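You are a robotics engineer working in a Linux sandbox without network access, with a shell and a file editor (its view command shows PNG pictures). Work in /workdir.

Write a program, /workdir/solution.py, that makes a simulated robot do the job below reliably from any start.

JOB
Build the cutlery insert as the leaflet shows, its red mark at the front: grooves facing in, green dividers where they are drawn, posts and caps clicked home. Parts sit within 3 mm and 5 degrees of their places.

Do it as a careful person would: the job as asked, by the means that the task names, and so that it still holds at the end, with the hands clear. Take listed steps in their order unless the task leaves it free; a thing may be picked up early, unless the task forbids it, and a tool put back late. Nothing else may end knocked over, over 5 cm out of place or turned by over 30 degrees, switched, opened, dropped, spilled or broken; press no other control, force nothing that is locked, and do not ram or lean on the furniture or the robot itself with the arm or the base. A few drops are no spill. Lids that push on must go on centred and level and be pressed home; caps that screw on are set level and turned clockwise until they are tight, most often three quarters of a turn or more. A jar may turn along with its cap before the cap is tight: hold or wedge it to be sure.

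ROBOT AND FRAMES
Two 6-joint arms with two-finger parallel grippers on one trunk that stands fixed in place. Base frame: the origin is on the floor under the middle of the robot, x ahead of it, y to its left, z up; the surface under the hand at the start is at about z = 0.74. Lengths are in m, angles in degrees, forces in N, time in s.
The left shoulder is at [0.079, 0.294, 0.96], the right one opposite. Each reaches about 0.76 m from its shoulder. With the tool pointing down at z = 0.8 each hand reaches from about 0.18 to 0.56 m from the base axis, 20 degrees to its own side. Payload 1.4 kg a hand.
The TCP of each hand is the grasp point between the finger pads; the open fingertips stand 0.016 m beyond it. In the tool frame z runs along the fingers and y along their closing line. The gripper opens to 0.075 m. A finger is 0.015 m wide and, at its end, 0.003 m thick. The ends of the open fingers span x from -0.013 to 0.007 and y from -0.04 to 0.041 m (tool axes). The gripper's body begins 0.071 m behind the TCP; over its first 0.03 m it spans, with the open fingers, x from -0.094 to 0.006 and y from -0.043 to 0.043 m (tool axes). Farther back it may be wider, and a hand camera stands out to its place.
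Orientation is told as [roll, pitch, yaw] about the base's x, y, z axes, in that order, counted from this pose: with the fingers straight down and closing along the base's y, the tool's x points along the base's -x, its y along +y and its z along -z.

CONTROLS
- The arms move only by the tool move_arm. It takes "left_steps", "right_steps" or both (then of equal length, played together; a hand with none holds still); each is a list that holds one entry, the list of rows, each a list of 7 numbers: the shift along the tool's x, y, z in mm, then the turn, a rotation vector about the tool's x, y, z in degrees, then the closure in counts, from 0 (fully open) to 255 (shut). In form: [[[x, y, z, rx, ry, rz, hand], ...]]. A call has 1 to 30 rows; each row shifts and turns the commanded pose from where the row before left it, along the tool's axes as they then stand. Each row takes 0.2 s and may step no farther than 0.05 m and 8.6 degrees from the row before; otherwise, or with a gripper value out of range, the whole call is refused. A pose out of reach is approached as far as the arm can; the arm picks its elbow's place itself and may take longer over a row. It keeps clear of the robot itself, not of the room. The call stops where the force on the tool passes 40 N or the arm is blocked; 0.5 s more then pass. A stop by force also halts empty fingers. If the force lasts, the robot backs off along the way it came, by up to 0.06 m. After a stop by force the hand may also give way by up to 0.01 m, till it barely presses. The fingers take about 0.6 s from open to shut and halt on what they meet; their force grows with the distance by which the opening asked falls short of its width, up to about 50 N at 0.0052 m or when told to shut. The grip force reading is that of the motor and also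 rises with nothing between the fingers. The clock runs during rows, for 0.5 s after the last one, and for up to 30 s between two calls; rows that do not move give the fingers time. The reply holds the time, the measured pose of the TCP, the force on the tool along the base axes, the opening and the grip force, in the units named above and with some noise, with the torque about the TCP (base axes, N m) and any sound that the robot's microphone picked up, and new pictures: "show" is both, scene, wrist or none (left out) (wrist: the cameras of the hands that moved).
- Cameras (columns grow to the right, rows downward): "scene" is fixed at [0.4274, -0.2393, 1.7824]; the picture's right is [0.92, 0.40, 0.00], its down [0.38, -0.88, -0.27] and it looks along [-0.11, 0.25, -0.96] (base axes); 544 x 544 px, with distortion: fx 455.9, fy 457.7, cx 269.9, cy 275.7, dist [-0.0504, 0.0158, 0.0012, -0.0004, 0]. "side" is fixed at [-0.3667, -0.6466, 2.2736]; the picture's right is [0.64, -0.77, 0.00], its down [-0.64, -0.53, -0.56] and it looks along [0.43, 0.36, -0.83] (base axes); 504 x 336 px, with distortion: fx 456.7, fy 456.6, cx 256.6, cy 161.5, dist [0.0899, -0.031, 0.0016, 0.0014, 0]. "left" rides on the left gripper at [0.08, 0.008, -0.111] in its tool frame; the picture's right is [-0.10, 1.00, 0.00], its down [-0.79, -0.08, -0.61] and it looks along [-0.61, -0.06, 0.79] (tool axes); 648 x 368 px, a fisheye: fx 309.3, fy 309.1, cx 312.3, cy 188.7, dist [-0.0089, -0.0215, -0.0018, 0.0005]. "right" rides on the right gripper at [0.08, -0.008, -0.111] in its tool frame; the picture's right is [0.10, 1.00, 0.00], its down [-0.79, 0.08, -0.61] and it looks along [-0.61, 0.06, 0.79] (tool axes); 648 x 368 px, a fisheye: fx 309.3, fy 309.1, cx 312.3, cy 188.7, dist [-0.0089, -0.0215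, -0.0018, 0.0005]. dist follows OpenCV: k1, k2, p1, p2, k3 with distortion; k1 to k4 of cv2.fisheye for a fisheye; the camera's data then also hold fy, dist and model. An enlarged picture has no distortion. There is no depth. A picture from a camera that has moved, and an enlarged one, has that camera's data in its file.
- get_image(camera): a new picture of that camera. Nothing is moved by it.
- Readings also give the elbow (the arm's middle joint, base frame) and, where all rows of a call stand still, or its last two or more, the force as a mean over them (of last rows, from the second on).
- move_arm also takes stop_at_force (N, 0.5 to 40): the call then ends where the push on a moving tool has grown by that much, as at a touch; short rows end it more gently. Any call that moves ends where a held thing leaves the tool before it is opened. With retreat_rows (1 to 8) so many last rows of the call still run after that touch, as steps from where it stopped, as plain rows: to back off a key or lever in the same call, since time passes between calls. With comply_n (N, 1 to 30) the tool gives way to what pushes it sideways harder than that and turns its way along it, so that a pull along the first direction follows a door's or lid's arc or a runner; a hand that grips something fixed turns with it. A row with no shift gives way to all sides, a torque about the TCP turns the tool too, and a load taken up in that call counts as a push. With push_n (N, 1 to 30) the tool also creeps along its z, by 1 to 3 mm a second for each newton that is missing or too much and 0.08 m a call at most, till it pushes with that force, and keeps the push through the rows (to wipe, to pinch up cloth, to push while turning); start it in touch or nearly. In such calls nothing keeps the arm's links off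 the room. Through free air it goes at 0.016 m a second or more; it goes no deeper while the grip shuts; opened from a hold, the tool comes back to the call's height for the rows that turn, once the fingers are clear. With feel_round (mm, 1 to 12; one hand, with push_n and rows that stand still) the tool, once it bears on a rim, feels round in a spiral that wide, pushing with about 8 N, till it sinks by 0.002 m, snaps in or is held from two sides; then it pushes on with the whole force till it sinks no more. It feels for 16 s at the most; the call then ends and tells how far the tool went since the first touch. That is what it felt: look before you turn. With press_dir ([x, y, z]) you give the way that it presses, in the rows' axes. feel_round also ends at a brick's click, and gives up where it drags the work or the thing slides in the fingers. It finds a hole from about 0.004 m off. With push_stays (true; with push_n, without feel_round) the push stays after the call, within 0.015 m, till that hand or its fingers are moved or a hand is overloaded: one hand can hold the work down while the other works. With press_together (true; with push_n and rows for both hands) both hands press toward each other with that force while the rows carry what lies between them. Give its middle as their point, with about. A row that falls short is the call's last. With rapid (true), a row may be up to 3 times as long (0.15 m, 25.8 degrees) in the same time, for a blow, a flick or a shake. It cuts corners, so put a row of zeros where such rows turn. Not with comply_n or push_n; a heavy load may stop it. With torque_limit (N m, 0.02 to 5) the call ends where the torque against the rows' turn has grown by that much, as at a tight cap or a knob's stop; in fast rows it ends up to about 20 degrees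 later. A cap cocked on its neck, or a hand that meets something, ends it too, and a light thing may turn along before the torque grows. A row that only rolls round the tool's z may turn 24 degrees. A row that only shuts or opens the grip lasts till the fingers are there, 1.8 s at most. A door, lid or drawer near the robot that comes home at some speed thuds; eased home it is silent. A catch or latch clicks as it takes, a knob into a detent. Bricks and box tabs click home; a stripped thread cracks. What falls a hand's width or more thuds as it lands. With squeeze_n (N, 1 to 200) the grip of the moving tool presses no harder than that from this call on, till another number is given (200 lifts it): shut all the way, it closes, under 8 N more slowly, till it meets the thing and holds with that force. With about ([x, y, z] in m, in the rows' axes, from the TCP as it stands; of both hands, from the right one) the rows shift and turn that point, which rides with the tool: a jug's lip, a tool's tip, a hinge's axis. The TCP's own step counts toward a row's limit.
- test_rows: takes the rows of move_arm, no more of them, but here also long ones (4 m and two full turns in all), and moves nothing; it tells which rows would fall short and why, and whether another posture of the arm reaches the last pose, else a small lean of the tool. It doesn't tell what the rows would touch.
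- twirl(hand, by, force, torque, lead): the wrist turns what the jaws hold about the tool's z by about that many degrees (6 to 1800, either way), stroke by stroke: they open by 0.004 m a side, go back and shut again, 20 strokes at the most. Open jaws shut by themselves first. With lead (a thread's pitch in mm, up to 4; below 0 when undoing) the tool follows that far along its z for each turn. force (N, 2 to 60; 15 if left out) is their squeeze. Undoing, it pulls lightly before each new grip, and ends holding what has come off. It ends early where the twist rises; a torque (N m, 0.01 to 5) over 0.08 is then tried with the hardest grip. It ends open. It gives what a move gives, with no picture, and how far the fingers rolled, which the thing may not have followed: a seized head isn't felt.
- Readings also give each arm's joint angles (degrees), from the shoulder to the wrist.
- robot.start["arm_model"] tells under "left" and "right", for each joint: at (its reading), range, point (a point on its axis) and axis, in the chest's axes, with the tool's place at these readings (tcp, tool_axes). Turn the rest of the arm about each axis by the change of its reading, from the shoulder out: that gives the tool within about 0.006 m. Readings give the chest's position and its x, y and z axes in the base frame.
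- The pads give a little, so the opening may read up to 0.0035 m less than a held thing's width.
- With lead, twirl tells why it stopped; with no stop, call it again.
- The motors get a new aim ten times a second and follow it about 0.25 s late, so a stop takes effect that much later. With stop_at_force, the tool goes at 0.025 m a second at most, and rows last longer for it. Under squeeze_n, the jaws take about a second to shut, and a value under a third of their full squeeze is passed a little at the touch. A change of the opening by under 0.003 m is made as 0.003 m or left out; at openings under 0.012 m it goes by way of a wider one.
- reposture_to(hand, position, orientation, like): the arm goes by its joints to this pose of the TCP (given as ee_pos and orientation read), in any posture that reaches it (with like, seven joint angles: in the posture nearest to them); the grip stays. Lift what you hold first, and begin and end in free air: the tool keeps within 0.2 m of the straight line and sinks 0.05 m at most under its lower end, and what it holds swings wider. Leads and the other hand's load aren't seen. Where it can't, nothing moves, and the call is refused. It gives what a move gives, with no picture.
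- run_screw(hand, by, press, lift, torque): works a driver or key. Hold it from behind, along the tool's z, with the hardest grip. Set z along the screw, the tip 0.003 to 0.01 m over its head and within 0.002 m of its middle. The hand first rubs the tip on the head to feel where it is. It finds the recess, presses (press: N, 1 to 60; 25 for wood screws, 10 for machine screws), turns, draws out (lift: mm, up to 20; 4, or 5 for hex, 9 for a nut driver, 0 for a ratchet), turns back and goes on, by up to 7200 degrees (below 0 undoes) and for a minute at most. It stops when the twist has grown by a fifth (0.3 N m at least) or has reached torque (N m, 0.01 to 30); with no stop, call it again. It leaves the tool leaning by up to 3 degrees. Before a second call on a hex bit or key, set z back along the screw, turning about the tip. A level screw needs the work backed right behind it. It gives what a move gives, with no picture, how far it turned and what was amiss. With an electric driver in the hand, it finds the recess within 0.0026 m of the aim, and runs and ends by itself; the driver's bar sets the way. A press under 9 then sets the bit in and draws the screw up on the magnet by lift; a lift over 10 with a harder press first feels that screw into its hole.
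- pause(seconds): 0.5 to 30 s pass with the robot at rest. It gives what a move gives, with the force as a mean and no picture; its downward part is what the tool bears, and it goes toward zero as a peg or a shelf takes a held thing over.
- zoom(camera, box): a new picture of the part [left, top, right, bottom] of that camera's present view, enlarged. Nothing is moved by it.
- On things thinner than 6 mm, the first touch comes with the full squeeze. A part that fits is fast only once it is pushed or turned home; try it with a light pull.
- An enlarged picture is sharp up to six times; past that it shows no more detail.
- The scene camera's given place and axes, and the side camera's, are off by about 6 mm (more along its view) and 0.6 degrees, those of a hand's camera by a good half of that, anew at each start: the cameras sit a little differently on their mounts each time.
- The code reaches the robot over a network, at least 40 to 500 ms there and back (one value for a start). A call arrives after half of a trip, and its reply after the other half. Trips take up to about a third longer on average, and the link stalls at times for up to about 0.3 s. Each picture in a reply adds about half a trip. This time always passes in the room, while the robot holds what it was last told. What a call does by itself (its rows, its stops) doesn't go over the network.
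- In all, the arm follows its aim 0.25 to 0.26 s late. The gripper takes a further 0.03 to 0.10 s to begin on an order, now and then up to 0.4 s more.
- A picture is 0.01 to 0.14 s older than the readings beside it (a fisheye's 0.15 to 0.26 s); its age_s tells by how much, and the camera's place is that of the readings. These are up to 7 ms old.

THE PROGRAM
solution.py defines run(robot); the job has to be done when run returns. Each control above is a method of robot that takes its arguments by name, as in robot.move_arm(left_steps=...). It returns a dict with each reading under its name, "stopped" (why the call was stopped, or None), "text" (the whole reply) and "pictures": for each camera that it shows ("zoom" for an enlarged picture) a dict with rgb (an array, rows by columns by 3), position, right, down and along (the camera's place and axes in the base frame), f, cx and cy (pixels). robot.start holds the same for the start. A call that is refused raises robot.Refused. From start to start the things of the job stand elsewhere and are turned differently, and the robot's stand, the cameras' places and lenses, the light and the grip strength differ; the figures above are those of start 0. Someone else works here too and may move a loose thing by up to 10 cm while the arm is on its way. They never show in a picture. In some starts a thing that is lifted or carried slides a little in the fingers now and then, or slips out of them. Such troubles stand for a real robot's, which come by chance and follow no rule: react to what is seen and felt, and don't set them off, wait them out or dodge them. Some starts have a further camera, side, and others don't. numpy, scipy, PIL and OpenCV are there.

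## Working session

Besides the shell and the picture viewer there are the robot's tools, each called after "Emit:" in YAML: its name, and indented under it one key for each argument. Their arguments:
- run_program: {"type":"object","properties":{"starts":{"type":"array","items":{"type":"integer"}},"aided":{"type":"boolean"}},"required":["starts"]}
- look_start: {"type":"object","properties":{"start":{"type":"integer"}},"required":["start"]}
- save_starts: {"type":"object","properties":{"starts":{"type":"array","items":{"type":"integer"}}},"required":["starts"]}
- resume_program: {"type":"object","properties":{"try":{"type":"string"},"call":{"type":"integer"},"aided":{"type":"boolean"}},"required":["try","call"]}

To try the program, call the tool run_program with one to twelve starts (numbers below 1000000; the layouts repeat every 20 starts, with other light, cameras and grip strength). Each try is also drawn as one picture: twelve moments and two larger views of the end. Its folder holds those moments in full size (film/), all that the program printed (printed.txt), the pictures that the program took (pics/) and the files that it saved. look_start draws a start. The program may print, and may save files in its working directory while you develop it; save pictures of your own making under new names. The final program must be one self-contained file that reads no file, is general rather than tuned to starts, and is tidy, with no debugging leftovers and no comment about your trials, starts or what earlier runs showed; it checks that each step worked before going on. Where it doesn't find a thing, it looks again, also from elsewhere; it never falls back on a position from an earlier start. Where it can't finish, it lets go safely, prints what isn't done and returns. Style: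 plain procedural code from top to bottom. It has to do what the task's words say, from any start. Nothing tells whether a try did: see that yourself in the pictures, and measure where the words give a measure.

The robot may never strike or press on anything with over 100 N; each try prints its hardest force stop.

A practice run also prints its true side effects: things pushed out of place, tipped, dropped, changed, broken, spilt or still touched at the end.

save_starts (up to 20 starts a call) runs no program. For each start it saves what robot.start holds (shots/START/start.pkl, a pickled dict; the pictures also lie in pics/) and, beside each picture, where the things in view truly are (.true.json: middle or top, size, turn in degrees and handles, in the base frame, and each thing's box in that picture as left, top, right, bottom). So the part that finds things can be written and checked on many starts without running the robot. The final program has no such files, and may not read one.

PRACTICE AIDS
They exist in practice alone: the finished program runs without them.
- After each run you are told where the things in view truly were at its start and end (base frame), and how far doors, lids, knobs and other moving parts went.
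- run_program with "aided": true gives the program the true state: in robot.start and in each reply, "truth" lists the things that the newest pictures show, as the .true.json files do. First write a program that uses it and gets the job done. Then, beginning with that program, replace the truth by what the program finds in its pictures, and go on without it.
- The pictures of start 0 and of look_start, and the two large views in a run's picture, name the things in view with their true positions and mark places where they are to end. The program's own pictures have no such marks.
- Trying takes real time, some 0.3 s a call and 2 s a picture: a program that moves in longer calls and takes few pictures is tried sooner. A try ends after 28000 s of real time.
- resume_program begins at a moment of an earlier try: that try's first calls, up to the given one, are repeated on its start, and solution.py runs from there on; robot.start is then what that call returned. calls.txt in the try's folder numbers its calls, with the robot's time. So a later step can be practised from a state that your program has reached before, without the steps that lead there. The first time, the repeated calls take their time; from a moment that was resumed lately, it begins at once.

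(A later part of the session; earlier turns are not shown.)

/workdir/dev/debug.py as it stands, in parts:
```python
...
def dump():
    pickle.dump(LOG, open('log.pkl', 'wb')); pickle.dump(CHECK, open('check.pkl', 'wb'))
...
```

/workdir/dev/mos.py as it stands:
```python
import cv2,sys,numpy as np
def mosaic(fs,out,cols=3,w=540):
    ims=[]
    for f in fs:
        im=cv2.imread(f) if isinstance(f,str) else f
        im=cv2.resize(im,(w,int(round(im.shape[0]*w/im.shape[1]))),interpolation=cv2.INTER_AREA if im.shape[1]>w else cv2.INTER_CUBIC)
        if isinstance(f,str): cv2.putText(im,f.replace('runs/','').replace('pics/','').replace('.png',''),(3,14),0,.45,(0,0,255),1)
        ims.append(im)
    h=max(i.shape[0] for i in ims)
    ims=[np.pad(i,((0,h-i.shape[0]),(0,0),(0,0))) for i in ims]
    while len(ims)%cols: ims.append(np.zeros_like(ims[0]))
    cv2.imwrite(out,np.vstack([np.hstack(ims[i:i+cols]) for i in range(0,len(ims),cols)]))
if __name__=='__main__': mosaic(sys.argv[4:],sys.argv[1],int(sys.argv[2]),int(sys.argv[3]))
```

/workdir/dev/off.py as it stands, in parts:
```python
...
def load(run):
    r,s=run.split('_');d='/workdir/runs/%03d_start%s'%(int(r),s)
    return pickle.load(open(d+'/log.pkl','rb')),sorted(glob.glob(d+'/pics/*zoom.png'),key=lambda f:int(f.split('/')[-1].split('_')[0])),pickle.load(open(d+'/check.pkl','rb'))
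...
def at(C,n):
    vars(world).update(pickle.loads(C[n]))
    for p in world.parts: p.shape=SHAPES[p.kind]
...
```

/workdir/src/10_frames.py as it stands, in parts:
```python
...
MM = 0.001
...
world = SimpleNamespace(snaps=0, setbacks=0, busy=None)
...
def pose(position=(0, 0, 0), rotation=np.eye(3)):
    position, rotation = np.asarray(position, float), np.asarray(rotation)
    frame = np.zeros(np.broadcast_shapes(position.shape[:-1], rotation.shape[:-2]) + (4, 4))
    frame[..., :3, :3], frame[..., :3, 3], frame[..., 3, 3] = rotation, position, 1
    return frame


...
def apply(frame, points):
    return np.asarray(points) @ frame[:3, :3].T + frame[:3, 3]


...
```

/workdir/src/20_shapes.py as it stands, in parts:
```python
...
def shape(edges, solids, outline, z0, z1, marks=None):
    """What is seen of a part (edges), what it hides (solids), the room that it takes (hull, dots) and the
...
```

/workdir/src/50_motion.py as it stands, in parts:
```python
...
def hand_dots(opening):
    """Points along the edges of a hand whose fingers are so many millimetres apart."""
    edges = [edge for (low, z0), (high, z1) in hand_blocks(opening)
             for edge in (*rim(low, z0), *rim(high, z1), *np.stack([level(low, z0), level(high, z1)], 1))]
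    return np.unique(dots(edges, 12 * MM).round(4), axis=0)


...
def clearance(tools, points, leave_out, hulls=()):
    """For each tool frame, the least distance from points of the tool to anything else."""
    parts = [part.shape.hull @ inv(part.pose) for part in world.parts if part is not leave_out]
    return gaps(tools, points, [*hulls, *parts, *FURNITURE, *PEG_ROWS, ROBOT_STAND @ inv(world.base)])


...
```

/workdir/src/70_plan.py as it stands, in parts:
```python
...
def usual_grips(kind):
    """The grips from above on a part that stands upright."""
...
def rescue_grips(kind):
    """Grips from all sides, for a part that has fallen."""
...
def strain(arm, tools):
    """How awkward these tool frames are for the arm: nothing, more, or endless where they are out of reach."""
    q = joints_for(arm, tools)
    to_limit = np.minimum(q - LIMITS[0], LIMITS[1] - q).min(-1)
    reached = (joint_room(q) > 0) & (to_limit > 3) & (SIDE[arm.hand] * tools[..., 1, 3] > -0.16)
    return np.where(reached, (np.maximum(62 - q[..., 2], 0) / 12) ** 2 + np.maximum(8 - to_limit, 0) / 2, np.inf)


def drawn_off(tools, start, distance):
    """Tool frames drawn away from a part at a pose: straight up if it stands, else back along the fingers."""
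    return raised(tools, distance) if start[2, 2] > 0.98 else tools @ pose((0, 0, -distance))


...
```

```bash
cd /workdir; for s in 60 68 71 74; do echo == $s; python3 dev/show.py 32_$s -k note | grep -E "!|marks [ls]" | cut -c1-150 | uniq -f1 | head -24; done
```

```text
== 60
n4 marks long wall [0.71 0.04]
n5 marks long wall [0.8  0.03]
n6 marks short wall [ 0.8 -0. ]
n7 marks short wall [0.83 0.02]
n8 ! found cap 1 0.87 [170. -36.   6.] [0. 0. 1.]
n9 ! found cap 1 0.87 [ 151. -193.    6.] [0. 0. 1.]
n10 ! found cap 1 0.93 [161. 127.   6.] [0. 0. 1.]
n11 ! found cap 1 0.88 [165.  16.   6.] [0. 0. 1.]
n160 ! DROP post 0.25 [ 21. 110.  84.]
n162 ! trouble dropped
n171 ! found post 3 0.55 [-19. 108.  22.] [-1.    0.    0.01]
n185 ! handover 26.0 [ -8.   0.   9. 127.  -0. 127.] [ 30.  65. 161.  19.  39. -92.]
n408 ! DROP short wall 0.6 [ 10. 126.  57.]
n410 ! trouble dropped
n417 marks short wall [0.38 0.79]
n417 ! found short wall 3 0.77 [-19. 111.  15.] [-0.  1.  0.]
n430 ! handover 50 [-49.  14.  25.  89.  12.  12.] [-58. -64. 164.  40.  60. 156.]
n555 ! DROP pale divider 0.25 [  19. -296.   80.]
n557 ! trouble dropped
n564 ! found pale divider 3 0.75 [  20. -325.   17.] [0.   1.   0.03]
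n576 ! handover 50 [  27.   11.   25.  -16. -119.  119.] [ -60.  -17.  169.  -61.  -72. -150.]
n704 ! DROP green divider 0.12 [  -6. -187.   65.]
n706 ! trouble dropped
n714 ! found green divider 3 0.73 [ -17. -186.   15.] [ 0.   -1.    0.02]
== 68
n4 marks long wall [0.74 0.06]
n5 marks long wall [0.65 0.04]
n6 marks short wall [0.68 0.03]
n7 marks short wall [0.8  0.02]
n8 ! found cap 1 0.92 [ 174. -135.    6.] [0. 0. 1.]
n9 ! found cap 1 0.9 [170. -36.   6.] [0. 0. 1.]
n10 ! found cap 1 0.9 [170. 104.   6.] [ 0. -0.  1.]
n11 ! found cap 1 0.88 [158.  50.   6.] [ 0. -0.  1.]
n101 ! trouble the right arm was stopped: stopped in row 3 (right hand): the force on the tool passed its limit at 40 N (the readings are from after t
n109 ! found cap 3 0.76 [ 145. -142.    6.] [-0.01  0.    1.  ]
n123 ! DROP cap 0.05 [ 132. -141.   56.]
n125 ! trouble dropped
n133 ! found cap 3 0.7 [ 187. -131.    6.] [-0. -0. -1.]
n205 ! handover 28.0 [  -5.   -9.   -7.  -47.  -27. -113.] [-200.   -3.  177.  -62.   17.   56.]
n302 ! DROP post 0.0 [-108.  192.   66.]
n304 ! trouble dropped
n311 ! found post 3 0.58 [-81. 190.  35.] [-0.    0.78  0.62]
n595 ! DROP long wall 0.05 [ 20. 341.  71.]
n597 ! trouble dropped
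n605 marks long wall [0.76 0.38]
n605 ! found long wall 3 0.66 [ 19. 315.  16.] [-0.    1.    0.01]
n605 ! trouble no hand can bring a long wall to its place
n612 marks long wall [0.74 0.38]
n612 ! found long wall 3 0.66 [ 19. 315.  16.] [-0.  1.  0.]
== 71
n4 marks long wall [0.72 0.04]
n5 marks long wall [0.54 0.03]
n6 marks short wall [0.68 0.03]
n7 marks short wall [0.71 0.03]
n8 ! found cap 1 0.92 [170. -36.   6.] [0. 0. 1.]
n9 ! found cap 1 0.88 [160. -87.   6.] [0. 0. 1.]
n10 ! found cap 1 0.91 [170.  34.   6.] [ 0. -0.  1.]
n11 ! found cap 1 0.9 [160. 102.   6.] [0. 0. 1.]
n38 ! DROP cap 0.12 [117.  84.  36.]
n40 ! trouble dropped
n48 ! found cap 3 0.8 [117.  83.  16.] [-0.01 -0.    1.  ]
n299 ! DROP post 0.12 [-39. 159.  78.]
n301 ! trouble dropped
n309 ! found post 3 0.59 [-97. 214.  21.] [ 0.27  0.94 -0.2 ]
n339 ! trouble no hand can bring a post to its place
n347 ! found post 3 0.6 [-98. 214.  20.] [-0.94  0.27 -0.21]
n347 ! trouble no hand can bring a post to its place
n353 ! found post 3 0.58 [-98. 214.  21.] [-0.94  0.27 -0.21]
n353 ! trouble no hand can bring a post to its place
n359 ! found post 3 0.58 [-98. 214.  20.] [-0.94  0.27 -0.21]
n359 ! trouble no hand can bring a post to its place
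n365 ! found post 3 0.6 [-97. 214.  21.] [-0.94  0.27 -0.22]
n365 ! trouble no hand can bring a post to its place
n371 ! found post 3 0.59 [-97. 214.  21.] [-0.94  0.27 -0.22]
== 74
n4 marks long wall [0.61 0.07]
n5 marks long wall [0.69 0.08]
n6 marks short wall [0.66 0.02]
n7 marks short wall [0.57 0.05]
n8 ! found cap 1 0.93 [170. -36.   6.] [0. 0. 1.]
n9 ! found cap 1 0.9 [ 170. -106.    6.] [ 0. -0.  1.]
n10 ! found cap 1 0.89 [175. 164.   6.] [-0. -0.  1.]
n11 ! found cap 1 0.89 [170.  34.   6.] [ 0. -0.  1.]
n175 ! DROP post 0.05 [-102. -139.   81.]
n177 ! trouble dropped
n184 ! found post 3 0.61 [-167. -228.    3.] [-1.   -0.   -0.09]
n282 ! trouble no hand can bring a post to its place
n290 ! found post 3 0.61 [-167. -228.    3.] [-1.    0.   -0.09]
n290 ! trouble no hand can bring a post to its place
n296 ! found post 3 0.6 [-167. -228.    3.] [-1.    0.   -0.09]
n296 ! trouble no hand can bring a post to its place
n302 ! found post 3 0.62 [-167. -228.    3.] [-1.    0.   -0.09]
n302 ! trouble no hand can bring a post to its place
n308 ! found post 3 0.59 [-167. -228.    3.] [-1.    0.   -0.09]
n308 ! trouble no hand can bring a post to its place
n314 ! found post 3 0.57 [-167. -228.    3.] [-1.    0.   -0.09]
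n314 ! trouble no hand can bring a post to its place
n320 ! found post 3 0.59 [-167. -228.    3.] [-1.   -0.01 -0.08]
n320 ! trouble no hand can bring a post to its place
```

```bash
cd /workdir; for s in 62; do echo == $s; python3 dev/show.py 32_$s 20 1100 -k note | grep -E "!|marks [ls]|carry|put " | cut -c1-150 | uniq -f1 | head -48; done
```

```text
== 62
n25 carry cap right 0.7 lean 0 w 28.0 grip [-6.38 -1.71 19.86] [ 15. -30.   0.] to [-178. -180.]
n48 put cap [ 0.86 -0.76  0.33  0.04  0.03  0.01]
n48 carry cap left 0.9 lean 0 w 28.0 grip [-6.38  1.71 19.86] [-15. -30.  -0.] to [-178.   40.]
n66 ! DROP cap 0.12 [130.  28.  57.]
n68 ! trouble dropped
n77 ! found cap 3 0.75 [176.  37.   5.] [-0.    0.02 -1.  ]
n77 carry cap right 0.2 lean 0 w 28.0 grip [ 4.67 -0.   19.93] [180. -20.   0.] to [ 140. -275.]
n94 ! handover 28.0 [  0.   8.  -6.  24. -24.  88.] [-98. -93. 180.  84. -52.  60.]
n129 put cap [ 0.12  1.97  0.01 -0.01 -0.13  0.02]
n129 carry cap left 1.0 lean 0 w 28.0 grip [-6.54  3.78 19.62] [-30. -35.   0.] to [-178.  -40.]
n158 put cap [-1.21  0.72 -0.03 -0.02  0.01  0.  ]
n158 carry post left 2.7 lean 0 w 26.0 grip [-5.88  0.   32.32] [  0. -50.   0.] to [ 108. -138.]
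n172 ! DROP post 0.05 [-30. 186.  76.]
n174 ! trouble dropped
n181 ! found post 3 0.68 [-28. 185.  43.] [0. 0. 1.]
n181 carry post left 2.7 lean 0 w 26.0 grip [ 0.    5.88 32.32] [-90. -50.   0.] to [ 108. -138.]
n220 put post [-0.11  0.45  0.29  0.22  0.23  0.06]
n220 carry post left 0.0 lean 0 w 26.0 grip [-3.48  0.   35.28] [  0. -15.   0.] to [108. 138.]
n254 put post [-0.11  0.16  0.19  0.28  0.05 -0.31]
n254 carry post left 0.0 lean 0 w 26.0 grip [-3.01  0.   35.56] [  0. -10.   0.] to [-108. -138.]
n289 put post [-0.01  0.17  0.56  0.07  0.13 -0.45]
n289 carry post left 0.0 lean 0 w 26.0 grip [-3.01  0.   35.56] [  0. -10.   0.] to [-108.  138.]
n316 put post [ 0.25 -0.12  0.17 -0.04  0.13 -0.19]
n316 carry long wall left 6.4 lean 0 w 10.0 grip [-11.86   0.    46.25] [ 0. 15.  0.] to [108.   0.]
n499 put long wall [ 0.27 -7.07 -0.44 -0.02  0.58 12.47]
n499 carry long wall left 0.0 lean 0 w 10.0 grip [-3.36  0.   45.53] [  0. -10.   0.] to [-108.    0.]
n517 ! DROP long wall 0.6 [-15. 125.  92.]
n519 ! trouble dropped
n526 marks long wall [0.73 0.75]
n526 ! found long wall 3 0.74 [-34. 109.  15.] [ 0. -1.  0.]
n526 carry long wall right 0.8 lean 0 w 10.0 grip [-30.64  -0.    45.53] [180. -10.   0.] to [-108.    0.]
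n540 ! handover 50 [ -1. -12.  25.   0. 127. 127.] [-105.  -32.  163.  -13.   62. -143.]
n598 put long wall [-0.12  0.43  0.23  0.05  0.35  0.05]
n598 carry short wall left 0.9 lean 0 w 10.0 grip [-17.73   0.    43.93] [  0. -30.   0.] to [   0. -138.]
n636 put short wall [-0.39  0.22 -0.06  0.11 -0.22 -0.  ]
n636 carry short wall left 0.0 lean 0 w 10.0 grip [-3.36  0.   45.53] [  0. -10.   0.] to [-45.  35.]
n660 put short wall [-0.35  0.28 -0.11 -0.03  0.31 -0.21]
n660 carry short wall left 0.0 lean 0 w 10.0 grip [ 3.36 -0.   45.53] [180. -10.   0.] to [  0. 138.]
n692 put short wall [-0.26  0.34 -0.43  0.39 -0.05  0.15]
n692 carry pale divider right 1.8 lean 0 w 10.0 grip [-18.67   0.    42.84] [  0. -40.   0.] to [ 0. 69.]
n972 ! trouble the pale divider does not go in
n975 carry pale divider right 0.5 lean 0 w 10.0 grip [-19.75   0.18  43.68] [  0.11 -39.52  -0.11] to [ 0. 69.]
n977 ! DROP pale divider 0.25 [ -1.  63. 109.]
n979 ! trouble dropped
n987 ! found pale divider 3 0.75 [16. 33. 21.] [ 0.05 -1.    0.03]
n987 carry pale divider left 0.1 lean 0 w 10.0 grip [ 8.64  0.   45.53] [  0. -10.   0.] to [ 0. 69.]
n1002 ! handover 50 [-35.  -9.  25.  42. 101. 101.] [-105.  -17.  165.  -32.   43.   51.]
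```

```bash
cd /workdir; python3 dev/show.py 32_62 316 499 -k note | cut -c1-150 | grep -v landed | head -40; python3 dev/show.py 32_62 316 360 -k fit | grep "long wall" | cut -c1-150 | head -12
```

```text
n316 put post [ 0.25 -0.12  0.17 -0.04  0.13 -0.19]
n316 checkpoint 316 calls+zooms
n316 carry long wall left 6.4 lean 0 w 10.0 grip [-11.86   0.    46.25] [ 0. 15.  0.] to [108.   0.]
n323 gripped 9.5 [ 0.41  0.28  1.72 -0.28  0.01  0.2 ]
n375 hover [ 2.96  2.86 -7.52 -0.08 -0.3   0.36] [ 21.  70.  24.  79.  75. 109.]
n381 seen in -1.6 [-6.23  7.43 10.13  5.17 -1.9  -0.85]
n412 hover [  7.06  18.84 -11.8    7.61  -2.41   0.  ] [ 24.  70.  19.  78.  87. 112.]
n416 seen in 2.2 [-17.12   7.82   9.74   3.27   5.69  -0.85]
n441 hover [ 8.71 20.82 -3.4   8.27 -2.73  0.05] [ 25.  71.  20.  78.  89. 112.]
n446 seen in -2.1 [-16.5    9.9   11.08   5.83   5.8    0.42]
n488 hover [ 10.27  22.82 -13.62  11.08  -4.46   0.19] [ 26.  71.  16.  80.  94. 113.]
n493 seen in 16.8 [-16.36   8.53  24.52   3.25   7.33  -2.  ]
n494 seated [-15.22   7.75  -4.25   3.35   5.86  -3.49] [0.2, -1.6, 4.7]
n499 put long wall [ 0.27 -7.07 -0.44 -0.02  0.58 12.47]
n499 checkpoint 499 calls+zooms
n499 carry long wall left 0.0 lean 0 w 10.0 grip [-3.36  0.   45.53] [  0. -10.   0.] to [-108.    0.]
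n320 [623] long wall 0.64 [ 0.32  0.06 -0.04 -0.12 -0.12  0.09] sd [0.27 0.14 0.25 0.17 0.32 0.03] [(148, 219)]
n326 [632] long wall 0.62 [-0.16 -0.26  0.49  0.51  0.2   0.  ] sd [0.1  0.04 0.13 0.24 0.09 0.07] [(150, 66), (151, 131)]
n331 [638] long wall 0.64 [-3.72  0.18  0.01 -0.09 -0.44 -0.24] sd [0.15 0.04 0.11 0.18 0.08 0.06] [(152, 130), (153, 132)]
n334 [642] long wall 0.66 [ 2.93  0.02 -1.52  0.4   0.4   0.18] sd [0.13 0.04 0.12 0.17 0.09 0.06] [(155, 121), (156, 132)]
```

```bash
cd /workdir; cat > dev/t13.py <<'E'
import pickle,glob,re,sys
import numpy as np
rows=[]
for d in sorted(glob.glob('/workdir/runs/0[23][0-9]_start*')):
    try: L=pickle.load(open(d+'/log.pkl','rb'))
    except Exception: continue
    cur=None
    for e in L:
        if e['k']!='note': continue
        t=e['text']
        if t.startswith('carry'): cur=dict(run=d[-12:].strip('/'),t=t,n=e['n'],h=[]); rows.append(cur)
        elif cur and t.startswith('hover'):
            m=re.findall(r'\[([^\]]*)\]',t); cur['h'].append((e['n'],np.array(m[0].split(),float),np.array(m[1].split(),float)))
        elif cur and t.startswith('put'): cur['end']=e['n']
pickle.dump(rows,open('/tmp/rows.pkl','wb'))
for r in rows:
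    if r['h'] and 'long wall' in r['t'] and '[108.' in r['t']:
        t=re.sub(r'\s+',' ',r['t']); print(r['run'],t[16:42],t[t.index('grip')+4:t.index('to [')],len(r['h']),r.get('end',0)-r['n'],r['h'][0][2],r['h'][0][1][:3].round(1))
E
python3 dev/t13.py | cut -c1-170
```

```text
020_start22 left 6.2 lean 8 w 10.0 gri  [10.7 0. 46.14] [0. 5. 0.]  1 51 [ 22.  50.  60.  57.  88. 110.] [ 0.3 -0.2 -7.7]
020_start26 right 5.5 lean 0 w 10.0 gr  [-74.67 0. 42.84] [ 0. -40. 0.]  1 46 [ 17.  59.  48.  60.  51. -66.] [ 0.5  0.  -3.9]
020_start27 left 7.9 lean 8 w 10.0 gri  [32. 0. 46.] [0. 0. 0.]  1 73 [ 21.  52.  56.  63.  91. 112.] [ 0.1 -0.2 -5.8]
020_start28 left 13.3 lean 24 w 10.0 g  [40.23 -0. 43.41] [180. -35. 0.]  3 93 [ 18.  57.  55.  35.  64. -74.] [-0.2 -0.3 -6.8]
020_start29 left 5.6 lean 0 w 10.0 gri  [ 0.14 0. 46.25] [ 0. 15. 0.]  1 55 [ 19.  60.  44.  68.  75. 111.] [ 0.4 -0.  -6.5]
020_start31 right 13.7 lean 24 w 10.0   [-40.67 0. 42.84] [ 0. -40. 0.]  1 62 [ 20.  60.  51.  33.  58. -65.] [-0.5 -0.5 -8.7]
020_start32 left 9.0 lean 12 w 10.0 gr  [32. 0. 46.] [0. 0. 0.]  1 48 [ 21.  49.  62.  59.  94. 111.] [-0.5 -0.5 -5.9]
020_start33 left 1.5 lean 0 w 10.0 gri  [ 6.67 -0. 42.84] [180. -40. 0.]  1 30 [ 26.  50.  64.  46.  54. -56.] [-0.5 -0.4 -4.6]
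020_start35 left 2.6 lean 0 w 10.0 gri  [40.67 -0. 42.84] [180. -40. 0.]  1 45 [ 15.  54.  56.  56.  50. -67.] [-0.1 -0.4 -4.5]
020_start39 left 13.6 lean 20 w 10.0 g  [-2. 0. 46.] [0. 0. 0.]  1 51 [ 25.  53.  57.  49. 100. 113.] [ 0.1 -0.1 -8.4]
s/029_start1 left 7.5 lean 8 w 10.0 gri  [18.67 -0. 42.84] [180. -40. 0.]  1 42 [ 24.  51.  63.  39.  55. -60.] [-0.1 -0.3 -5.5]
030_start40 left 3.3 lean 0 w 10.0 gri  [66.7 0. 46.14] [0. 5. 0.]  1 39 [ 22.  51.  59.  69.  84. 111.] [ 0.1 -0.1 -5.4]
030_start41 left 5.9 lean 0 w 10.0 gri  [74.67 -0. 42.84] [180. -40. 0.]  1 29 [ 18.  59.  48.  60.  53. -67.] [ 0.2  0.1 -5.9]
030_start42 left 6.2 lean 8 w 10.0 gri  [10.7 0. 46.14] [0. 5. 0.]  1 51 [ 22.  50.  62.  55.  88. 110.] [ 0.2  0.5 -4.7]
030_start43 right 6.3 lean 0 w 10.0 gr  [-74.67 0. 42.84] [ 0. -40. 0.]  1 42 [ 19.  60.  45.  62.  55. -68.] [ 0.   0.  -6.3]
030_start44 left 11.6 lean 12 w 10.0 g  [-0.58 0. 46.23] [ 0. 10. 0.]  1 52 [ 27.  55.  54.  56.  84. 114.] [-0.  -0.1 -5.6]
030_start45 left 8.7 lean 8 w 10.0 gri  [32. 0. 46.] [0. 0. 0.]  1 51 [ 21.  52.  55.  64.  94. 111.] [ 0.2 -0.2 -6. ]
030_start46 right 5.2 lean 0 w 10.0 gr  [-74.67 0. 42.84] [ 0. -40. 0.]  1 34 [ 17.  57.  51.  58.  52. -65.] [ 0.2  0.  -4.6]
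030_start47 left 8.0 lean 8 w 10.0 gri  [32. 0. 46.] [0. 0. 0.]  1 54 [ 20.  50.  61.  59.  91. 112.] [-0.4 -0.2 -4.4]
030_start48 left 13.3 lean 24 w 10.0 g  [40.23 -0. 43.41] [180. -35. 0.]  1 51 [ 17.  58.  53.  36.  65. -74.] [ 0.  -0.2 -5.8]
030_start49 left 5.8 lean 0 w 10.0 gri  [ 0.14 0. 46.25] [ 0. 15. 0.]  1 38 [ 19.  57.  49.  64.  75. 111.] [-0.4 -0.2 -7. ]
030_start50 left 12.2 lean 24 w 10.0 g  [18.23 -0. 43.41] [180. -35. 0.]  2 111 [ 19.  56.  57.  31.  62. -72.] [-0.1 -0.5 -5.8]
030_start51 right 13.8 lean 24 w 10.0   [-40.67 0. 42.84] [ 0. -40. 0.]  2 76 [ 19.  58.  54.  30.  57. -66.] [-0.1 -0.4 -8.6]
032_start60 left 3.4 lean 0 w 10.0 gri  [66.7 0. 46.14] [0. 5. 0.]  1 44 [ 21.  51.  56.  72.  84. 110.] [-0.5  0.4 -6.9]
032_start62 left 6.4 lean 0 w 10.0 gri  [-11.86 0. 46.25] [ 0. 15. 0.]  4 183 [ 21.  70.  24.  79.  75. 109.] [ 3.   2.9 -7.5]
032_start68 left 13.2 lean 24 w 10.0 g  [40.23 -0. 43.41] [180. -35. 0.]  1 50 [ 18.  57.  54.  36.  65. -74.] [-0.2 -0.1 -8.3]
032_start77 left 0.8 lean 0 w 10.0 gri  [32.7 0. 46.14] [0. 5. 0.]  1 41 [ 20.  43.  73.  57.  83. 109.] [-0.3 -0.1 -4.1]
```

```bash
cd /workdir; cat dev/j.py | head -20; python3 dev/j.py 32_62 left 326 376 | cut -c1-120 | awk 'NR<16 || NR%4==0'; python3 dev/show.py 32_62 331 376 -k fit,steer | cut -c1-150 | awk 'NR<18 || NR%5==0' | head -36
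```

```text
import sys,pickle,re
r,s=sys.argv[1].split('_');L=pickle.load(open('runs/%03d_start%s/log.pkl'%(int(r),s),'rb'));h=sys.argv[2]
for e in L:
    if e['k']=='call' and int(sys.argv[3])<=e['n']<=int(sys.argv[4]):
        d=dict(l.split(': ',1) for l in e['text'].split('\n') if ': ' in l)
        print(e['n'],d.get('time_s'),*[d.get(h+k) for k in ('_joint angles','_ee_pos','_contact_force','_grip_width')])
327 492.4 [19.8, 57.8, 0.0, 33.3, 82.0, 76.4, 107.4] [0.5315, 0.0456, 0.9335] [5.9, -1.2, 1.5] 0.0095
328 494.4 [20.6, 61.7, 0.0, 38.6, 72.9, 76.0, 109.4] [0.5423, 0.0329, 0.8782] [3.5, -0.7, 0.6] 0.0095
332 496.4 [21.0, 62.8, 0.0, 39.4, 70.7, 75.3, 109.6] [0.5438, 0.0264, 0.8671] [-4.3, 2.1, -0.4] 0.0095
335 498.1 [20.9, 63.4, 0.0, 38.3, 70.4, 76.1, 109.3] [0.5484, 0.0277, 0.8661] [-4.5, 1.7, -1.6] 0.0095
336 499.2 [20.7, 63.4, 0.0, 38.1, 71.7, 75.7, 109.3] [0.5452, 0.03, 0.866] [-2.3, 0.1, -1.3] 0.0095
337 500.1 [20.8, 63.9, 0.0, 36.4, 71.3, 76.1, 109.3] [0.5516, 0.0279, 0.87] [-4.9, 1.7, -0.1] 0.0095
338 501.1 [20.9, 64.5, 0.0, 36.1, 72.9, 76.0, 109.3] [0.5454, 0.0286, 0.8657] [-5.7, 1.0, -0.8] 0.0095
339 502.1 [20.9, 64.5, 0.0, 35.7, 72.4, 75.7, 109.5] [0.5482, 0.0262, 0.868] [-3.4, 1.8, -0.9] 0.0095
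342 503.7 [20.9, 64.8, 0.0, 36.1, 72.5, 76.1, 109.5] [0.5465, 0.0283, 0.8627] [5.6, -1.2, 0.0] 0.0095
343 504.7 [20.9, 64.4, 0.0, 35.6, 72.4, 75.9, 109.5] [0.549, 0.0264, 0.8698] [-1.8, 0.5, -2.3] 0.0095
344 505.7 [20.9, 64.6, 0.0, 36.0, 72.4, 75.9, 109.5] [0.5471, 0.0274, 0.8649] [-0.6, 1.1, -0.8] 0.0093
345 506.7 [20.9, 64.5, 0.0, 36.6, 71.9, 75.9, 109.6] [0.547, 0.0272, 0.8633] [4.5, -1.3, -0.5] 0.0093
346 507.7 [20.9, 64.4, 0.0, 36.6, 71.7, 75.9, 109.6] [0.5477, 0.0271, 0.8645] [0.8, -0.8, -1.6] 0.0093
348 508.9 [20.9, 64.4, 0.0, 37.0, 71.7, 75.9, 109.4] [0.5463, 0.0275, 0.8627] [7.8, -1.5, 1.0] 0.0093
349 509.9 [21.0, 63.9, 0.0, 35.6, 71.6, 75.9, 109.5] [0.5522, 0.0253, 0.8747] [-2.6, 0.8, -1.3] 0.0093
350 510.9 [21.0, 65.3, 0.0, 33.9, 73.5, 76.1, 109.5] [0.5489, 0.0268, 0.8683] [-6.0, 1.8, -0.3] 0.0093
354 514.9 [20.6, 66.2, 0.0, 31.9, 75.4, 75.8, 109.4] [0.5488, 0.0291, 0.8695] [0.3, -0.8, -1.0] 0.0093
358 518.8 [20.8, 68.7, 0.0, 28.9, 76.4, 75.6, 109.3] [0.5493, 0.0266, 0.8608] [6.2, -1.7, 0.9] 0.0093
364 523.3 [20.7, 69.6, 0.0, 25.5, 78.7, 75.6, 109.5] [0.5511, 0.0278, 0.8685] [1.6, -0.1, -0.5] 0.0093
368 527.5 [20.5, 70.7, 0.0, 21.8, 76.9, 75.5, 109.0] [0.5673, 0.0234, 0.8784] [-5.6, 1.2, -2.1] 0.0093
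372 531.6 [20.7, 70.2, 0.0, 23.9, 77.8, 75.0, 109.1] [0.5569, 0.023, 0.8723] [-4.2, 0.8, -0.9] 0.0093
n331 [637] kit 0.67 [-0.62  0.48 -1.06  0.12  0.09 -0.  ] sd [0.67 0.71 0.48 0.11 0.14 0.11] [(154, 305)]
n331 [638] long wall 0.64 [-3.72  0.18  0.01 -0.09 -0.44 -0.24] sd [0.15 0.04 0.11 0.18 0.08 0.06] [(152, 130), (153, 132)]
n333 [640] kit 0.64 [-0.05 -0.2   0.29 -0.01  0.   -0.03] sd [0.44 0.41 0.33 0.04 0.04 0.06] [(155, 504)]
n334 [641] kit 0.79 [ 0.2  -0.39 -0.03  0.02 -0.04  0.04] sd [0.67 0.74 0.62 0.15 0.16 0.12] [(156, 35)]
n334 [642] long wall 0.66 [ 2.93  0.02 -1.52  0.4   0.4   0.18] sd [0.13 0.04 0.12 0.17 0.09 0.06] [(155, 121), (156, 132)]
n334 {'e': array([ 1.38, -8.11, -0.24, -0.5 , -0.09, -0.47]), 'lead': array([0.64, 1.66, 0.64, 1.4 , 1.18, 0.75])}
n335 {'e': array([0.03, 1.88, 0.31, 0.35, 0.83, 0.34]), 'lead': array([0.64, 1.51, 0.52, 1.4 , 1.11, 0.69])}
n336 {'e': array([-1.54, -7.25,  0.15, -0.63,  0.84,  0.25]), 'lead': array([0.64, 1.57, 0.63, 1.1 , 1.01, 0.69])}
n337 {'e': array([ 0.48,  5.5 , -1.89,  0.71,  0.52,  0.01]), 'lead': array([0.64, 1.45, 0.63, 1.1 , 0.9 , 0.69])}
n338 {'e': array([-3.07, -4.59,  0.21, -0.7 ,  1.52,  0.01]), 'lead': array([0.64, 1.31, 0.9 , 1.1 , 0.95, 0.69])}
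n339 {'e': array([ 1.24,  0.32, -0.92, -0.16,  0.41, -0.34]), 'lead': array([0.64, 1.32, 0.9 , 1.1 , 0.93, 0.69])}
n340 [654] kit 0.77 [-0.7   0.15 -0.17 -0.01 -0.01 -0.06] sd [0.71 0.86 0.61 0.16 0.18 0.15] [(157, 21)]
n341 [655] kit 0.68 [-0.44 -0.17 -0.4  -0.02  0.04  0.01] sd [0.59 0.66 0.43 0.1  0.12 0.1 ] [(158, 286)]
n341 {'e': array([ 1.03, -0.76, -0.73, -0.16,  0.39, -0.09]), 'lead': array([0.64, 1.32, 0.9 , 1.1 , 0.93, 0.69])}
n342 {'e': array([-2.63, -1.82,  2.07, -0.66,  1.63, -0.24]), 'lead': array([0.64, 1.32, 0.9 , 1.1 , 0.85, 0.69])}
n343 {'e': array([ 0.35,  0.31, -1.67,  0.09,  0.54, -0.21]), 'lead': array([0.64, 1.27, 0.9 , 1.1 , 0.88, 0.69])}
n344 {'e': array([-0.93, -1.43,  0.86, -0.47,  1.03, -0.29]), 'lead': array([0.64, 1.25, 0.82, 1.1 , 0.88, 0.69])}
n347 [667] kit 0.73 [-0.39  0.23 -0.14 -0.04 -0.03  0.05] sd [0.61 0.71 0.52 0.14 0.14 0.09] [(159, 48)]
n351 {'e': array([ 1.56,  1.15, -0.47, -0.31,  0.89, -0.15]), 'lead': array([0.64, 1.  , 1.2 , 1.09, 0.85, 0.67])}
n356 {'e': array([ 1.98,  2.44, -4.03, -0.  , -0.01, -0.53]), 'lead': array([0.69, 0.98, 1.03, 1.1 , 1.  , 0.76])}
n361 {'e': array([-2.5 , -8.62,  0.31, -1.69,  1.58, -0.26]), 'lead': array([0.69, 0.99, 1.2 , 1.1 , 1.01, 0.72])}
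n366 {'e': array([ 4.56, 13.82, -0.73,  0.03,  0.49, -0.41]), 'lead': array([0.69, 0.99, 1.2 , 1.39, 1.02, 0.54])}
n371 {'e': array([ 4.46, 12.58, -3.85,  0.31, -0.7 ,  0.36]), 'lead': array([0.68, 1.14, 1.02, 2.21, 0.94, 0.43])}
```

```bash
cd /workdir; cat > dev/t14.py <<'E'
import pickle,numpy as np,re
np.set_printoptions(precision=1,suppress=True,linewidth=170)
R=pickle.load(open('/tmp/rows.pkl','rb'))
D=[]
for r in R:
    if r['h'] and 'end' in r:
        q=r['h'][0][2]; D.append((q[2],q[5],q[4],q[3],len(r['h']),r['end']-r['n'],np.hypot(*r['h'][0][1][:2]),r))
q3=np.array([d[0] for d in D])
for a,b in ((0,40),(40,46),(46,52),(52,58),(58,66),(66,80),(80,100),(100,180)):
    S=[d for d in D if a<=d[0]<b]
    if S: print(a,b,len(S),'multi-land %.2f'%np.mean([d[4]>1 for d in S]),'calls',np.percentile([d[5] for d in S],[50,90,100]),'err',np.percentile([d[6] for d in S],[50,90,100]))
for d in D:
    if d[5]>75 and not d[7]['run'].startswith('032'): print(d[7]['run'],d[7]['n'],re.sub(r'\s+',' ',d[7]['t'])[6:40],d[7]['h'][0][2],d[4],d[5])
E
python3 dev/t14.py
```

```text
0 40 1 multi-land 1.00 calls [183. 183. 183.] err [4.1 4.1 4.1]
40 46 6 multi-land 0.00 calls [34.  48.5 55. ] err [0.3 0.5 0.5]
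46 52 16 multi-land 0.06 calls [36.  60.5 66. ] err [0.4 0.5 0.7]
52 58 41 multi-land 0.15 calls [ 37.  76. 173.] err [0.3 0.6 3.1]
58 66 229 multi-land 0.07 calls [ 33.  51. 158.] err [0.4 0.6 4. ]
66 80 99 multi-land 0.01 calls [33.  41.2 60. ] err [0.4 0.6 0.7]
80 100 80 multi-land 0.07 calls [ 32.   47.1 229. ] err [0.4 0.5 0.7]
100 180 76 multi-land 0.04 calls [ 33.  45. 265.] err [0.4 0.5 0.6]
020_start28 372 long wall left 13.3 lean 24 w 10.0 [ 18.  57.  55.  35.  64. -74.] 3 93
020_start29 323 long wall left 0.0 lean 0 w 10.0 g [ 44.  24. 102.  44.  81. -43.] 5 92
020_start32 472 pale divider right 1.8 lean 0 w 10 [ 55.  53.  58.  44. 122.  50.] 2 81
020_start39 464 pale divider right 3.5 lean 0 w 10 [ 55.  52.  60.  43. 121.  47.] 2 103
020_start39 718 green divider right 3.0 lean 0 w 6 [ 37.  53.  59.  36. 112.  29.] 1 78
030_start41 230 post left 0.2 lean 0 w 26.0 grip [ [ 57.  54.  61.  46.  80. -30.] 5 158
030_start45 437 pale divider right 2.1 lean 0 w 10 [ 57.  53.  59.  46. 123.  48.] 3 79
030_start45 778 cap right 0.5 lean 0 w 28.0 grip [ [ 22.  54.  56.  48.  85. -11.] 4 173
030_start50 343 long wall left 12.2 lean 24 w 10.0 [ 19.  56.  57.  31.  62. -72.] 2 111
030_start50 1020 cap left 1.0 lean 0 w 28.0 grip [  [10. 56. 55. 33. 84. -8.] 3 111
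030_start51 392 long wall right 13.8 lean 24 w 10. [ 19.  58.  54.  30.  57. -66.] 2 76
```

```bash
cd /workdir; python3 dev/show.py 32_77 20 1700 -k note | grep -E "!|marks [ls]|carry green|put green" | cut -c1-150 | uniq -f1 | head -50; python3 dev/show.py 32_68 92 102 -k note,call | cut -c1-260 | tail -9
```

```text
n39 ! DROP post 0.0 [-104.  193.   63.]
n41 ! trouble dropped
n50 ! found post 3 0.67 [-105.  192.   34.] [-0. -0.  1.]
n295 ! DROP short wall 0.6 [59. 23. 96.]
n297 ! trouble dropped
n305 marks short wall [0.55 0.23]
n305 ! found short wall 3 0.54 [ 4. 23. 50.] [ 0.35 -0.01  0.94]
n605 ! DROP pale divider 0.25 [  32. -206.   88.]
n607 ! trouble dropped
n614 ! found pale divider 3 0.71 [  16. -277.   17.] [-0.  1.  0.]
n663 ! handover 50 [  98.   12.   25.   -0.  127. -127.] [-35. -16. 161.  12.  58. 152.]
n740 carry green divider right 2.2 lean 0 w 6.0 grip [-6.67  0.   42.84] [  0. -40.   0.] to [ 52.  103.5]
n767 put green divider [ 0.46  0.99  0.06 -0.71 -0.12  0.46]
n767 carry green divider right 0.1 lean 0 w 6.0 grip [-16.     0.    45.21] [  0. -15.   0.] to [ 52.  -34.5]
n795 put green divider [-0.07  0.18 -0.04 -0.34 -0.36 -0.09]
n795 carry green divider right 0.2 lean 0 w 6.0 grip [-4.62  0.   44.83] [  0. -20.   0.] to [ 0.  34.5]
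n830 put green divider [ 0.74  0.2   0.17  0.04  0.09 -0.12]
n830 carry green divider right 0.4 lean 0 w 6.0 grip [-5.19  0.   44.41] [  0. -25.   0.] to [-52.  103.5]
n844 ! DROP green divider 0.6 [ 20. -28.  86.]
n846 ! trouble dropped
n915 ! trouble the left arm was stopped: out of reach
n1027 ! found green divider 3 0.56 [ 62. 161.  51.] [-0.04  0.34  0.94]
n1027 carry green divider left 3.2 lean 0 w 6.0 grip [ 4.13  0.   53.62] [  0. -30.   0.] to [-52.  103.5]
n1032 ! trouble the green divider is not where it was
n1086 ! trouble the left arm was stopped: out of reach
n1216 ! found green divider 3 0.57 [ 80. 100.  14.] [ 0.09 -0.99  0.11]
n1216 carry green divider right 0.7 lean 0 w 6.0 grip [-17.19   0.    44.41] [  0. -25.   0.] to [-52.  103.5]
n1252 put green divider [ 0.24  0.32 -0.04 -0.33 -0.33 -0.05]
n1252 ! trouble no hand can bring a green divider to its place
n1300 ! trouble the left arm was stopped: out of reach
n95 cap at [ 147.98 -141.87    0.09]
n95 checkpoint 95 calls+zooms
n95 carry cap right 6.0 lean 0 w 28.0 grip [-9.36  0.   18.76] [  0. -45.   0.] to [-178. -110.]
n100 move_arm stopped in row 3 (right hand): the force on the tool passed its limit at 40 N (the readings are from after the stop); the commanded pose is now the measured one ['stopped in row 3 (right hand): the force on the tool passed its limit at 40 N (the 
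n101 ! trouble the right arm was stopped: stopped in row 3 (right hand): the force on the tool passed its limit at 40 N (the readings are from after the stop); the commanded pose is now the measured one
```

```bash
cd /workdir; cat dev/t10.py | head -30; python3 - <<'E'
import pickle
for s in (68,71,74): print(list(pickle.load(open(f'runs/032_start{s}/check.pkl','rb'))))
E
python3 dev/j.py 32_68 right 95 101 | cut -c1-140;  python3 dev/show.py 32_68 95 109 -k fit | cut -c1-150 | head -4
```

```text
from plan import *
import plan,sys
np.set_printoptions(precision=0,suppress=True)
def case(x0,y0,kind,frame,home,label):
    setup(x0,y0)
    for a in world.arms.values(): a.q=watch_post(a)
    def fit(k,place,stations=()):
        if k!=kind or any(p.done and p.kind==kind for p in world.parts):
            ps=[p for p in world.parts if p.kind==k and not p.done]
            if ps: ps[0].pose=place.frame;ps[0].done=True
            return
        if k=='cap': part=new_part('cap',frame);world.parts.append(part)
        else: part=min([p for p in world.parts if p.kind==k],key=lambda p:norm(p.pose[:3,3]-home[:3,3]))
        part.pose=frame;part.fallen=True;t=time.time()
        w=ways_to_take(part);r=best_route([part],place,stations)
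        s=f'{label} {x0} {kind[:5]} up{frame[2,:3]*10} ways {[(a.hand[0],int(c.width),len(c.grips)) for a,c in w]} '
        if r:
            c=r[1];s+=tell(part,c) if not c.giver else f'HANDOVER {c.giver.arm.hand[0]} w{c.giver.width:.0f} c{c.giver.cost:.1f} at{c.giver.grip[:3,3]/MM} q{joints_for(c.giver.arm,c.meeting@c.giver.grip)} -> c{c.cost:.1f} q{joints_for(c.arm,c.meeting@c.grip)} final {c.place.final}'
        else: s+='FAIL'
        print(s,f'{time.time()-t:.0f}s');raise StopIteration
    plan.fit_in=fit
    try: build(((52, 103.5), (52, -34.5), (0, 34.5), (-52, 103.5), (-52, -103.5)))
    except StopIteration: pass
if __name__=='__main__':
  X={'24_0':(.39,0),'25_1':(.44,0),'25_2':(.44,.05),'25_3':(.44,0),'25_8':(.54,.05)}
  for run in X:
    for n,(kind,f,home) in pickle.load(open(f'fallen_{run}.pkl','rb')).items():
        if (f[2,2]<.99 or kind!='cap') and (len(sys.argv)<2 or f[2,2]<.99): case(*X[run],kind,f,home,f'{run}/{n}')
[25, 51, 78, 95, 109, 133, 148, 163, 178, 192, 243, 264, 290, 311, 377, 409, 444, 481, 510, 532, 582]
[25, 48, 71, 89, 112, 129, 153, 171, 198, 225, 258, 287, 309]
[25, 48, 74, 99, 130, 161, 184, 217, 250]
97 151.5 [22.9, 66.6, 0.0, 70.5, -15.3, 92.7, -84.9] [0.7006, -0.0858, 0.7976] [2.4, 1.3, -2.1] 0.0498
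98 158.1 [21.0, 73.8, 0.0, 38.6, 24.3, 103.8, 18.3] [0.6822, -0.0895, 0.7938] [-10.5, -3.7, 0.4] 0.0498
100 160.0 [21.1, 73.7, 0.0, 44.1, 18.7, 104.1, 17.9] [0.6779, -0.0913, 0.771] [3.2, 1.5, 0.4] 0.0498
101 161.0 [21.1, 73.7, 0.0, 44.1, 18.8, 104.1, 17.9] [0.6776, -0.0908, 0.7708] [-0.9, -0.8, 0.0] 0.0498
n95 [152] kit 0.55 [-0.29  0.29 -0.96  0.23 -0.02 -0.06] sd [0.7  0.73 0.76 0.26 0.29 0.18] [(53, 116)]
n95 [153] cap 0.70 [ 0.12 -0.54  0.05 -0.01  0.01 -0.  ] sd [0.09 0.1  0.07 0.1  0.1  0.1 ] [(51, 31), (52, 31)]
n96 [157] kit 0.68 [ 0.13 -0.01  0.14  0.01 -0.03 -0.02] sd [0.42 0.39 0.26 0.04 0.04 0.06] [(54, 846)]
n99 [160] kit 0.68 [-2.26 -1.57 -0.   -0.59 -0.2  -0.05] sd [0.23 0.48 0.48 0.22 0.11 0.12] [(55, 163)]
```

```bash
cd /workdir; cat > dev/t15.py <<'E'
from off import *
import time
def last_found(L,kind):
    f=[e for e in L if e['k']=='fit' and e['what']==kind]; n=[e['n'] for e in L if e['k']=='note' and e['text'].startswith('! found')][-1]
    return max([e for e in f if e['n']==n],key=lambda e:e['score'])['pose']
def why(part):
    for arm,ch in product(world.arms.values(),usual_grips(part.kind)+rescue_grips(part.kind)):
        tools=part.pose@ch.grips
        s=np.maximum(strain(arm,tools),strain(arm,drawn_off(tools,part.pose,.028)));ok=s<np.inf
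        cl=clearance(drawn_off(tools[ok],part.pose,.003),hand_dots(ch.opening),part) if ok.any() else np.zeros(1)
        cla=clearance(drawn_off(tools,part.pose,.003),hand_dots(ch.opening),part)
        print(' ',arm.hand,ch.width,len(tools),'reach',ok.sum(),'free',(cla>.0025).sum(),'both',(cl>.0025).sum(),'best',(cl.max()/MM).round(1))
if __name__=='__main__':
  for run,kind,n in (('32_68','long wall',582),('32_71','post',309),('32_74','post',250)):
    L,Z,C=load(run);at(C,n);f=last_found(L,kind)
    part=[p for p in world.parts if p.kind==kind and (p.fallen or p is world.busy and kind!='post')][0] if kind=='post' else min([p for p in world.parts if p.kind==kind],key=lambda p:norm(p.pose[:3,3]-f[:3,3]))
    if kind=='post': world.parts=[p for p in world.parts if p is part or p.kind!='post']
    part.pose=f;part.fallen=True;print(run,apply(f,part.shape.middle)/MM,f[:3,2]);why(part)
E
cd dev; python3 t15.py; cd ..; python3 -c "
import cv2,glob,numpy as np
ims=[]
for s in (68,71,74):
    f=sorted(glob.glob(f'runs/032_start{s}/pics/*zoom.png'),key=lambda f:int(f.split('/')[-1].split('_')[0]))
    import json
    f=[x for x in f[-4:] if json.load(open(x[:-3]+'json'))['position'][2]>1.3][-1]
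    ims.append(cv2.resize(cv2.imread(f),(520,520)))
cv2.imwrite('v/a.png',np.hstack(ims))"
```

```text
32_68 [ 18.58 315.34  16.41] [ 0.04  1.   -0.  ]
  left 10.0 234 reach 6 free 0 both 0 best -20.0
  left 10.0 716 reach 21 free 0 both 0 best -16.3
  left 50 984 reach 97 free 19 both 0 best 1.3
  right 10.0 234 reach 0 free 0 both 0 best 0.0
  right 10.0 716 reach 0 free 0 both 0 best 0.0
  right 50 984 reach 0 free 19 both 0 best 0.0
32_71 [-97.57 214.44  20.57] [-0.79  0.57 -0.21]
  left 26.0 48 reach 0 free 0 both 0 best 0.0
  left 26.0 1280 reach 123 free 5 both 0 best -1.2
  right 26.0 48 reach 0 free 0 both 0 best 0.0
  right 26.0 1280 reach 0 free 5 both 0 best 0.0
32_74 [-167.31 -227.92    2.65] [-0.97  0.23 -0.08]
  left 26.0 48 reach 0 free 0 both 0 best 0.0
  left 26.0 1280 reach 0 free 51 both 0 best 0.0
  right 26.0 48 reach 0 free 0 both 0 best 0.0
  right 26.0 1280 reach 145 free 51 both 10 best 13.4
```

View /workdir/v/a.png

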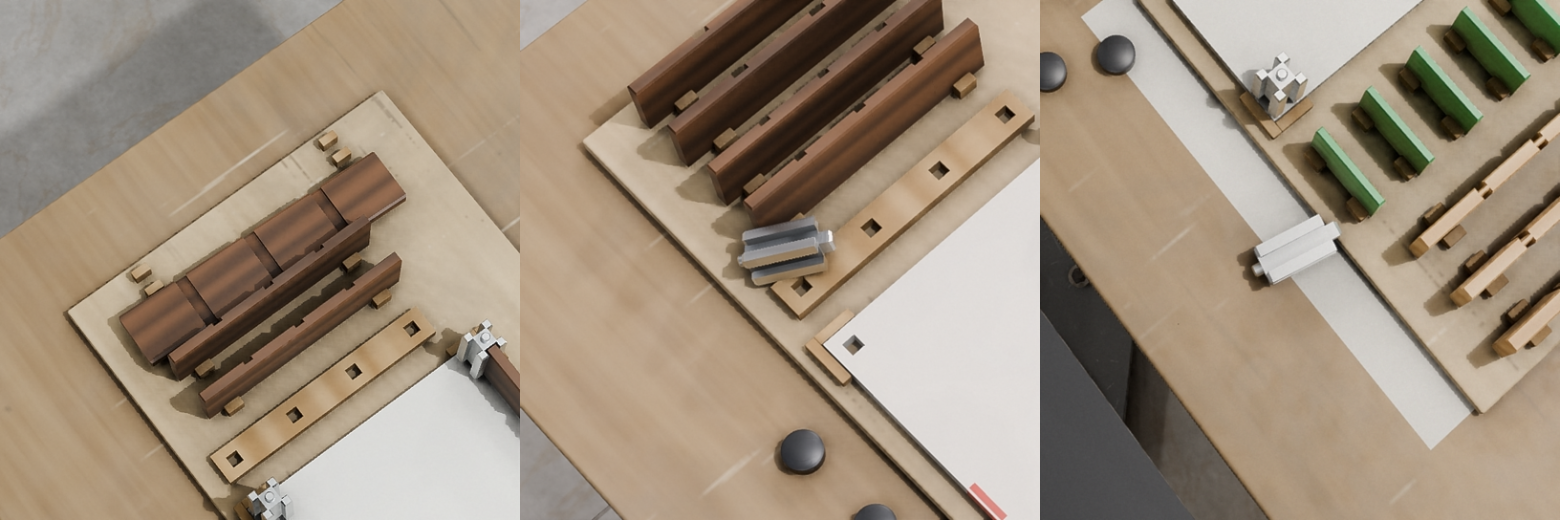

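```bash
cd /workdir; cat > dev/t16.py <<'E'
import pickle,glob,re,numpy as np
np.set_printoptions(precision=1,suppress=True,linewidth=170)
P={};S={}
for d in sorted(glob.glob('/workdir/runs/0[23][0-9]_start*')):
    try: L=pickle.load(open(d+'/log.pkl','rb'))
    except Exception: continue
    kind=None
    for e in L:
        if e['k']!='note': continue
        t=e['text']
        if t.startswith('carry'): kind=re.match(r'carry (.*) (left|right)',t)[1]; lean='lean 0' not in t
        if t.startswith('put '):
            v=np.array(re.findall(r'\[([^\]]*)\]',t)[0].split(),float);P.setdefault(kind,[]).append(v)
            if np.hypot(*v[:2])>2.6 or abs(v[2])>2 or abs(v[3:5]).max()>2.5 or (abs(v[5])>2.5 and kind!='cap'): print(d[-11:],e['n'],t)
        if t.startswith('seen in'):
            h=float(t.split()[2]);v=np.array(re.findall(r'\[([^\]]*)\]',t)[0].split(),float)
            if h>2.6 and np.hypot(*v[:2])>2.5: print('   ',d[-11:],e['n'],kind,lean,t)
E
python3 dev/t16.py | cut -c1-130 | head -40
```

```text
    020_start22 665 green divider False seen in 9.8 [ 0.15  2.75 10.45  1.11 -0.77  0.16]
020_start25 165 put post [-6.04 -2.63 28.97  1.94 -3.45  1.47]
020_start27 316 put long wall [ 0.44 -0.24  3.88 -1.43 -0.23 -0.01]
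020_start29 117 put cap [-2.99  0.79  0.22 -0.02 -0.02 -0.02]
    030_start41 131 cap False seen in 7.5 [ 3.27 -2.04  7.72 -1.1  -0.94 -0.16]
030_start41 135 put cap [-3.04  2.02  0.21 -0.66 -0.15  0.  ]
030_start43 97 put cap [ 2.6  -0.21  0.21 -0.   -0.06  0.01]
030_start47 421 put short wall [-1.21 -2.32 -0.17  0.15  0.99 -0.15]
    030_start47 727 green divider False seen in 6.2 [-0.02  2.52  7.05  1.6  -1.7  -0.07]
030_start49 83 put cap [-2.67  1.7   0.59 -0.01  0.04  0.  ]
030_start50 79 put cap [ 2.62 -1.07  0.46  0.07 -0.08  0.  ]
030_start50 107 put cap [ 3.04 -2.44  0.42  0.05 -0.05 -0.02]
030_start51 610 put short wall [ 5.37 -1.43 -0.17 -0.04  0.18 -0.24]
031_start48 246 put green divider [-0.87  2.28 45.    4.11  0.13 -0.58]
    032_start62 493 long wall False seen in 16.8 [-16.36   8.53  24.52   3.25   7.33  -2.  ]
032_start62 499 put long wall [ 0.27 -7.07 -0.44 -0.02  0.58 12.47]
    032_start62 2069 pale divider False seen in 5.7 [-3.09 -0.75  7.48 -1.17 -0.97 -0.27]
032_start62 2074 put pale divider [ 6.64 -1.12  5.69  1.09 -2.98  0.38]
032_start62 2088 put pale divider [ 5.94 -1.88  5.9   1.01 -2.98  0.5 ]
032_start62 2102 put pale divider [ 6.13 -1.65  5.76  0.95 -3.01  0.44]
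032_start62 2115 put pale divider [ 5.95 -1.68  5.77  1.05 -3.03  0.47]
    032_start62 2862 pale divider False seen in 4.6 [-3.01 -0.47  5.83 -0.29 -0.67  0.14]
032_start62 2867 put pale divider [ 6.01  0.47  5.45  1.15 -3.22 -0.06]
032_start62 2881 put pale divider [ 5.62 -0.18  5.72  0.86 -3.    0.31]
032_start62 2894 put pale divider [ 5.73  0.14  5.67  0.7  -3.02  0.31]
032_start62 2909 put pale divider [ 5.89 -0.08  5.71  0.87 -2.98  0.28]
032_start68 290 put cap [ 2.23 -1.87  0.27 -0.22  0.06 -0.04]
```

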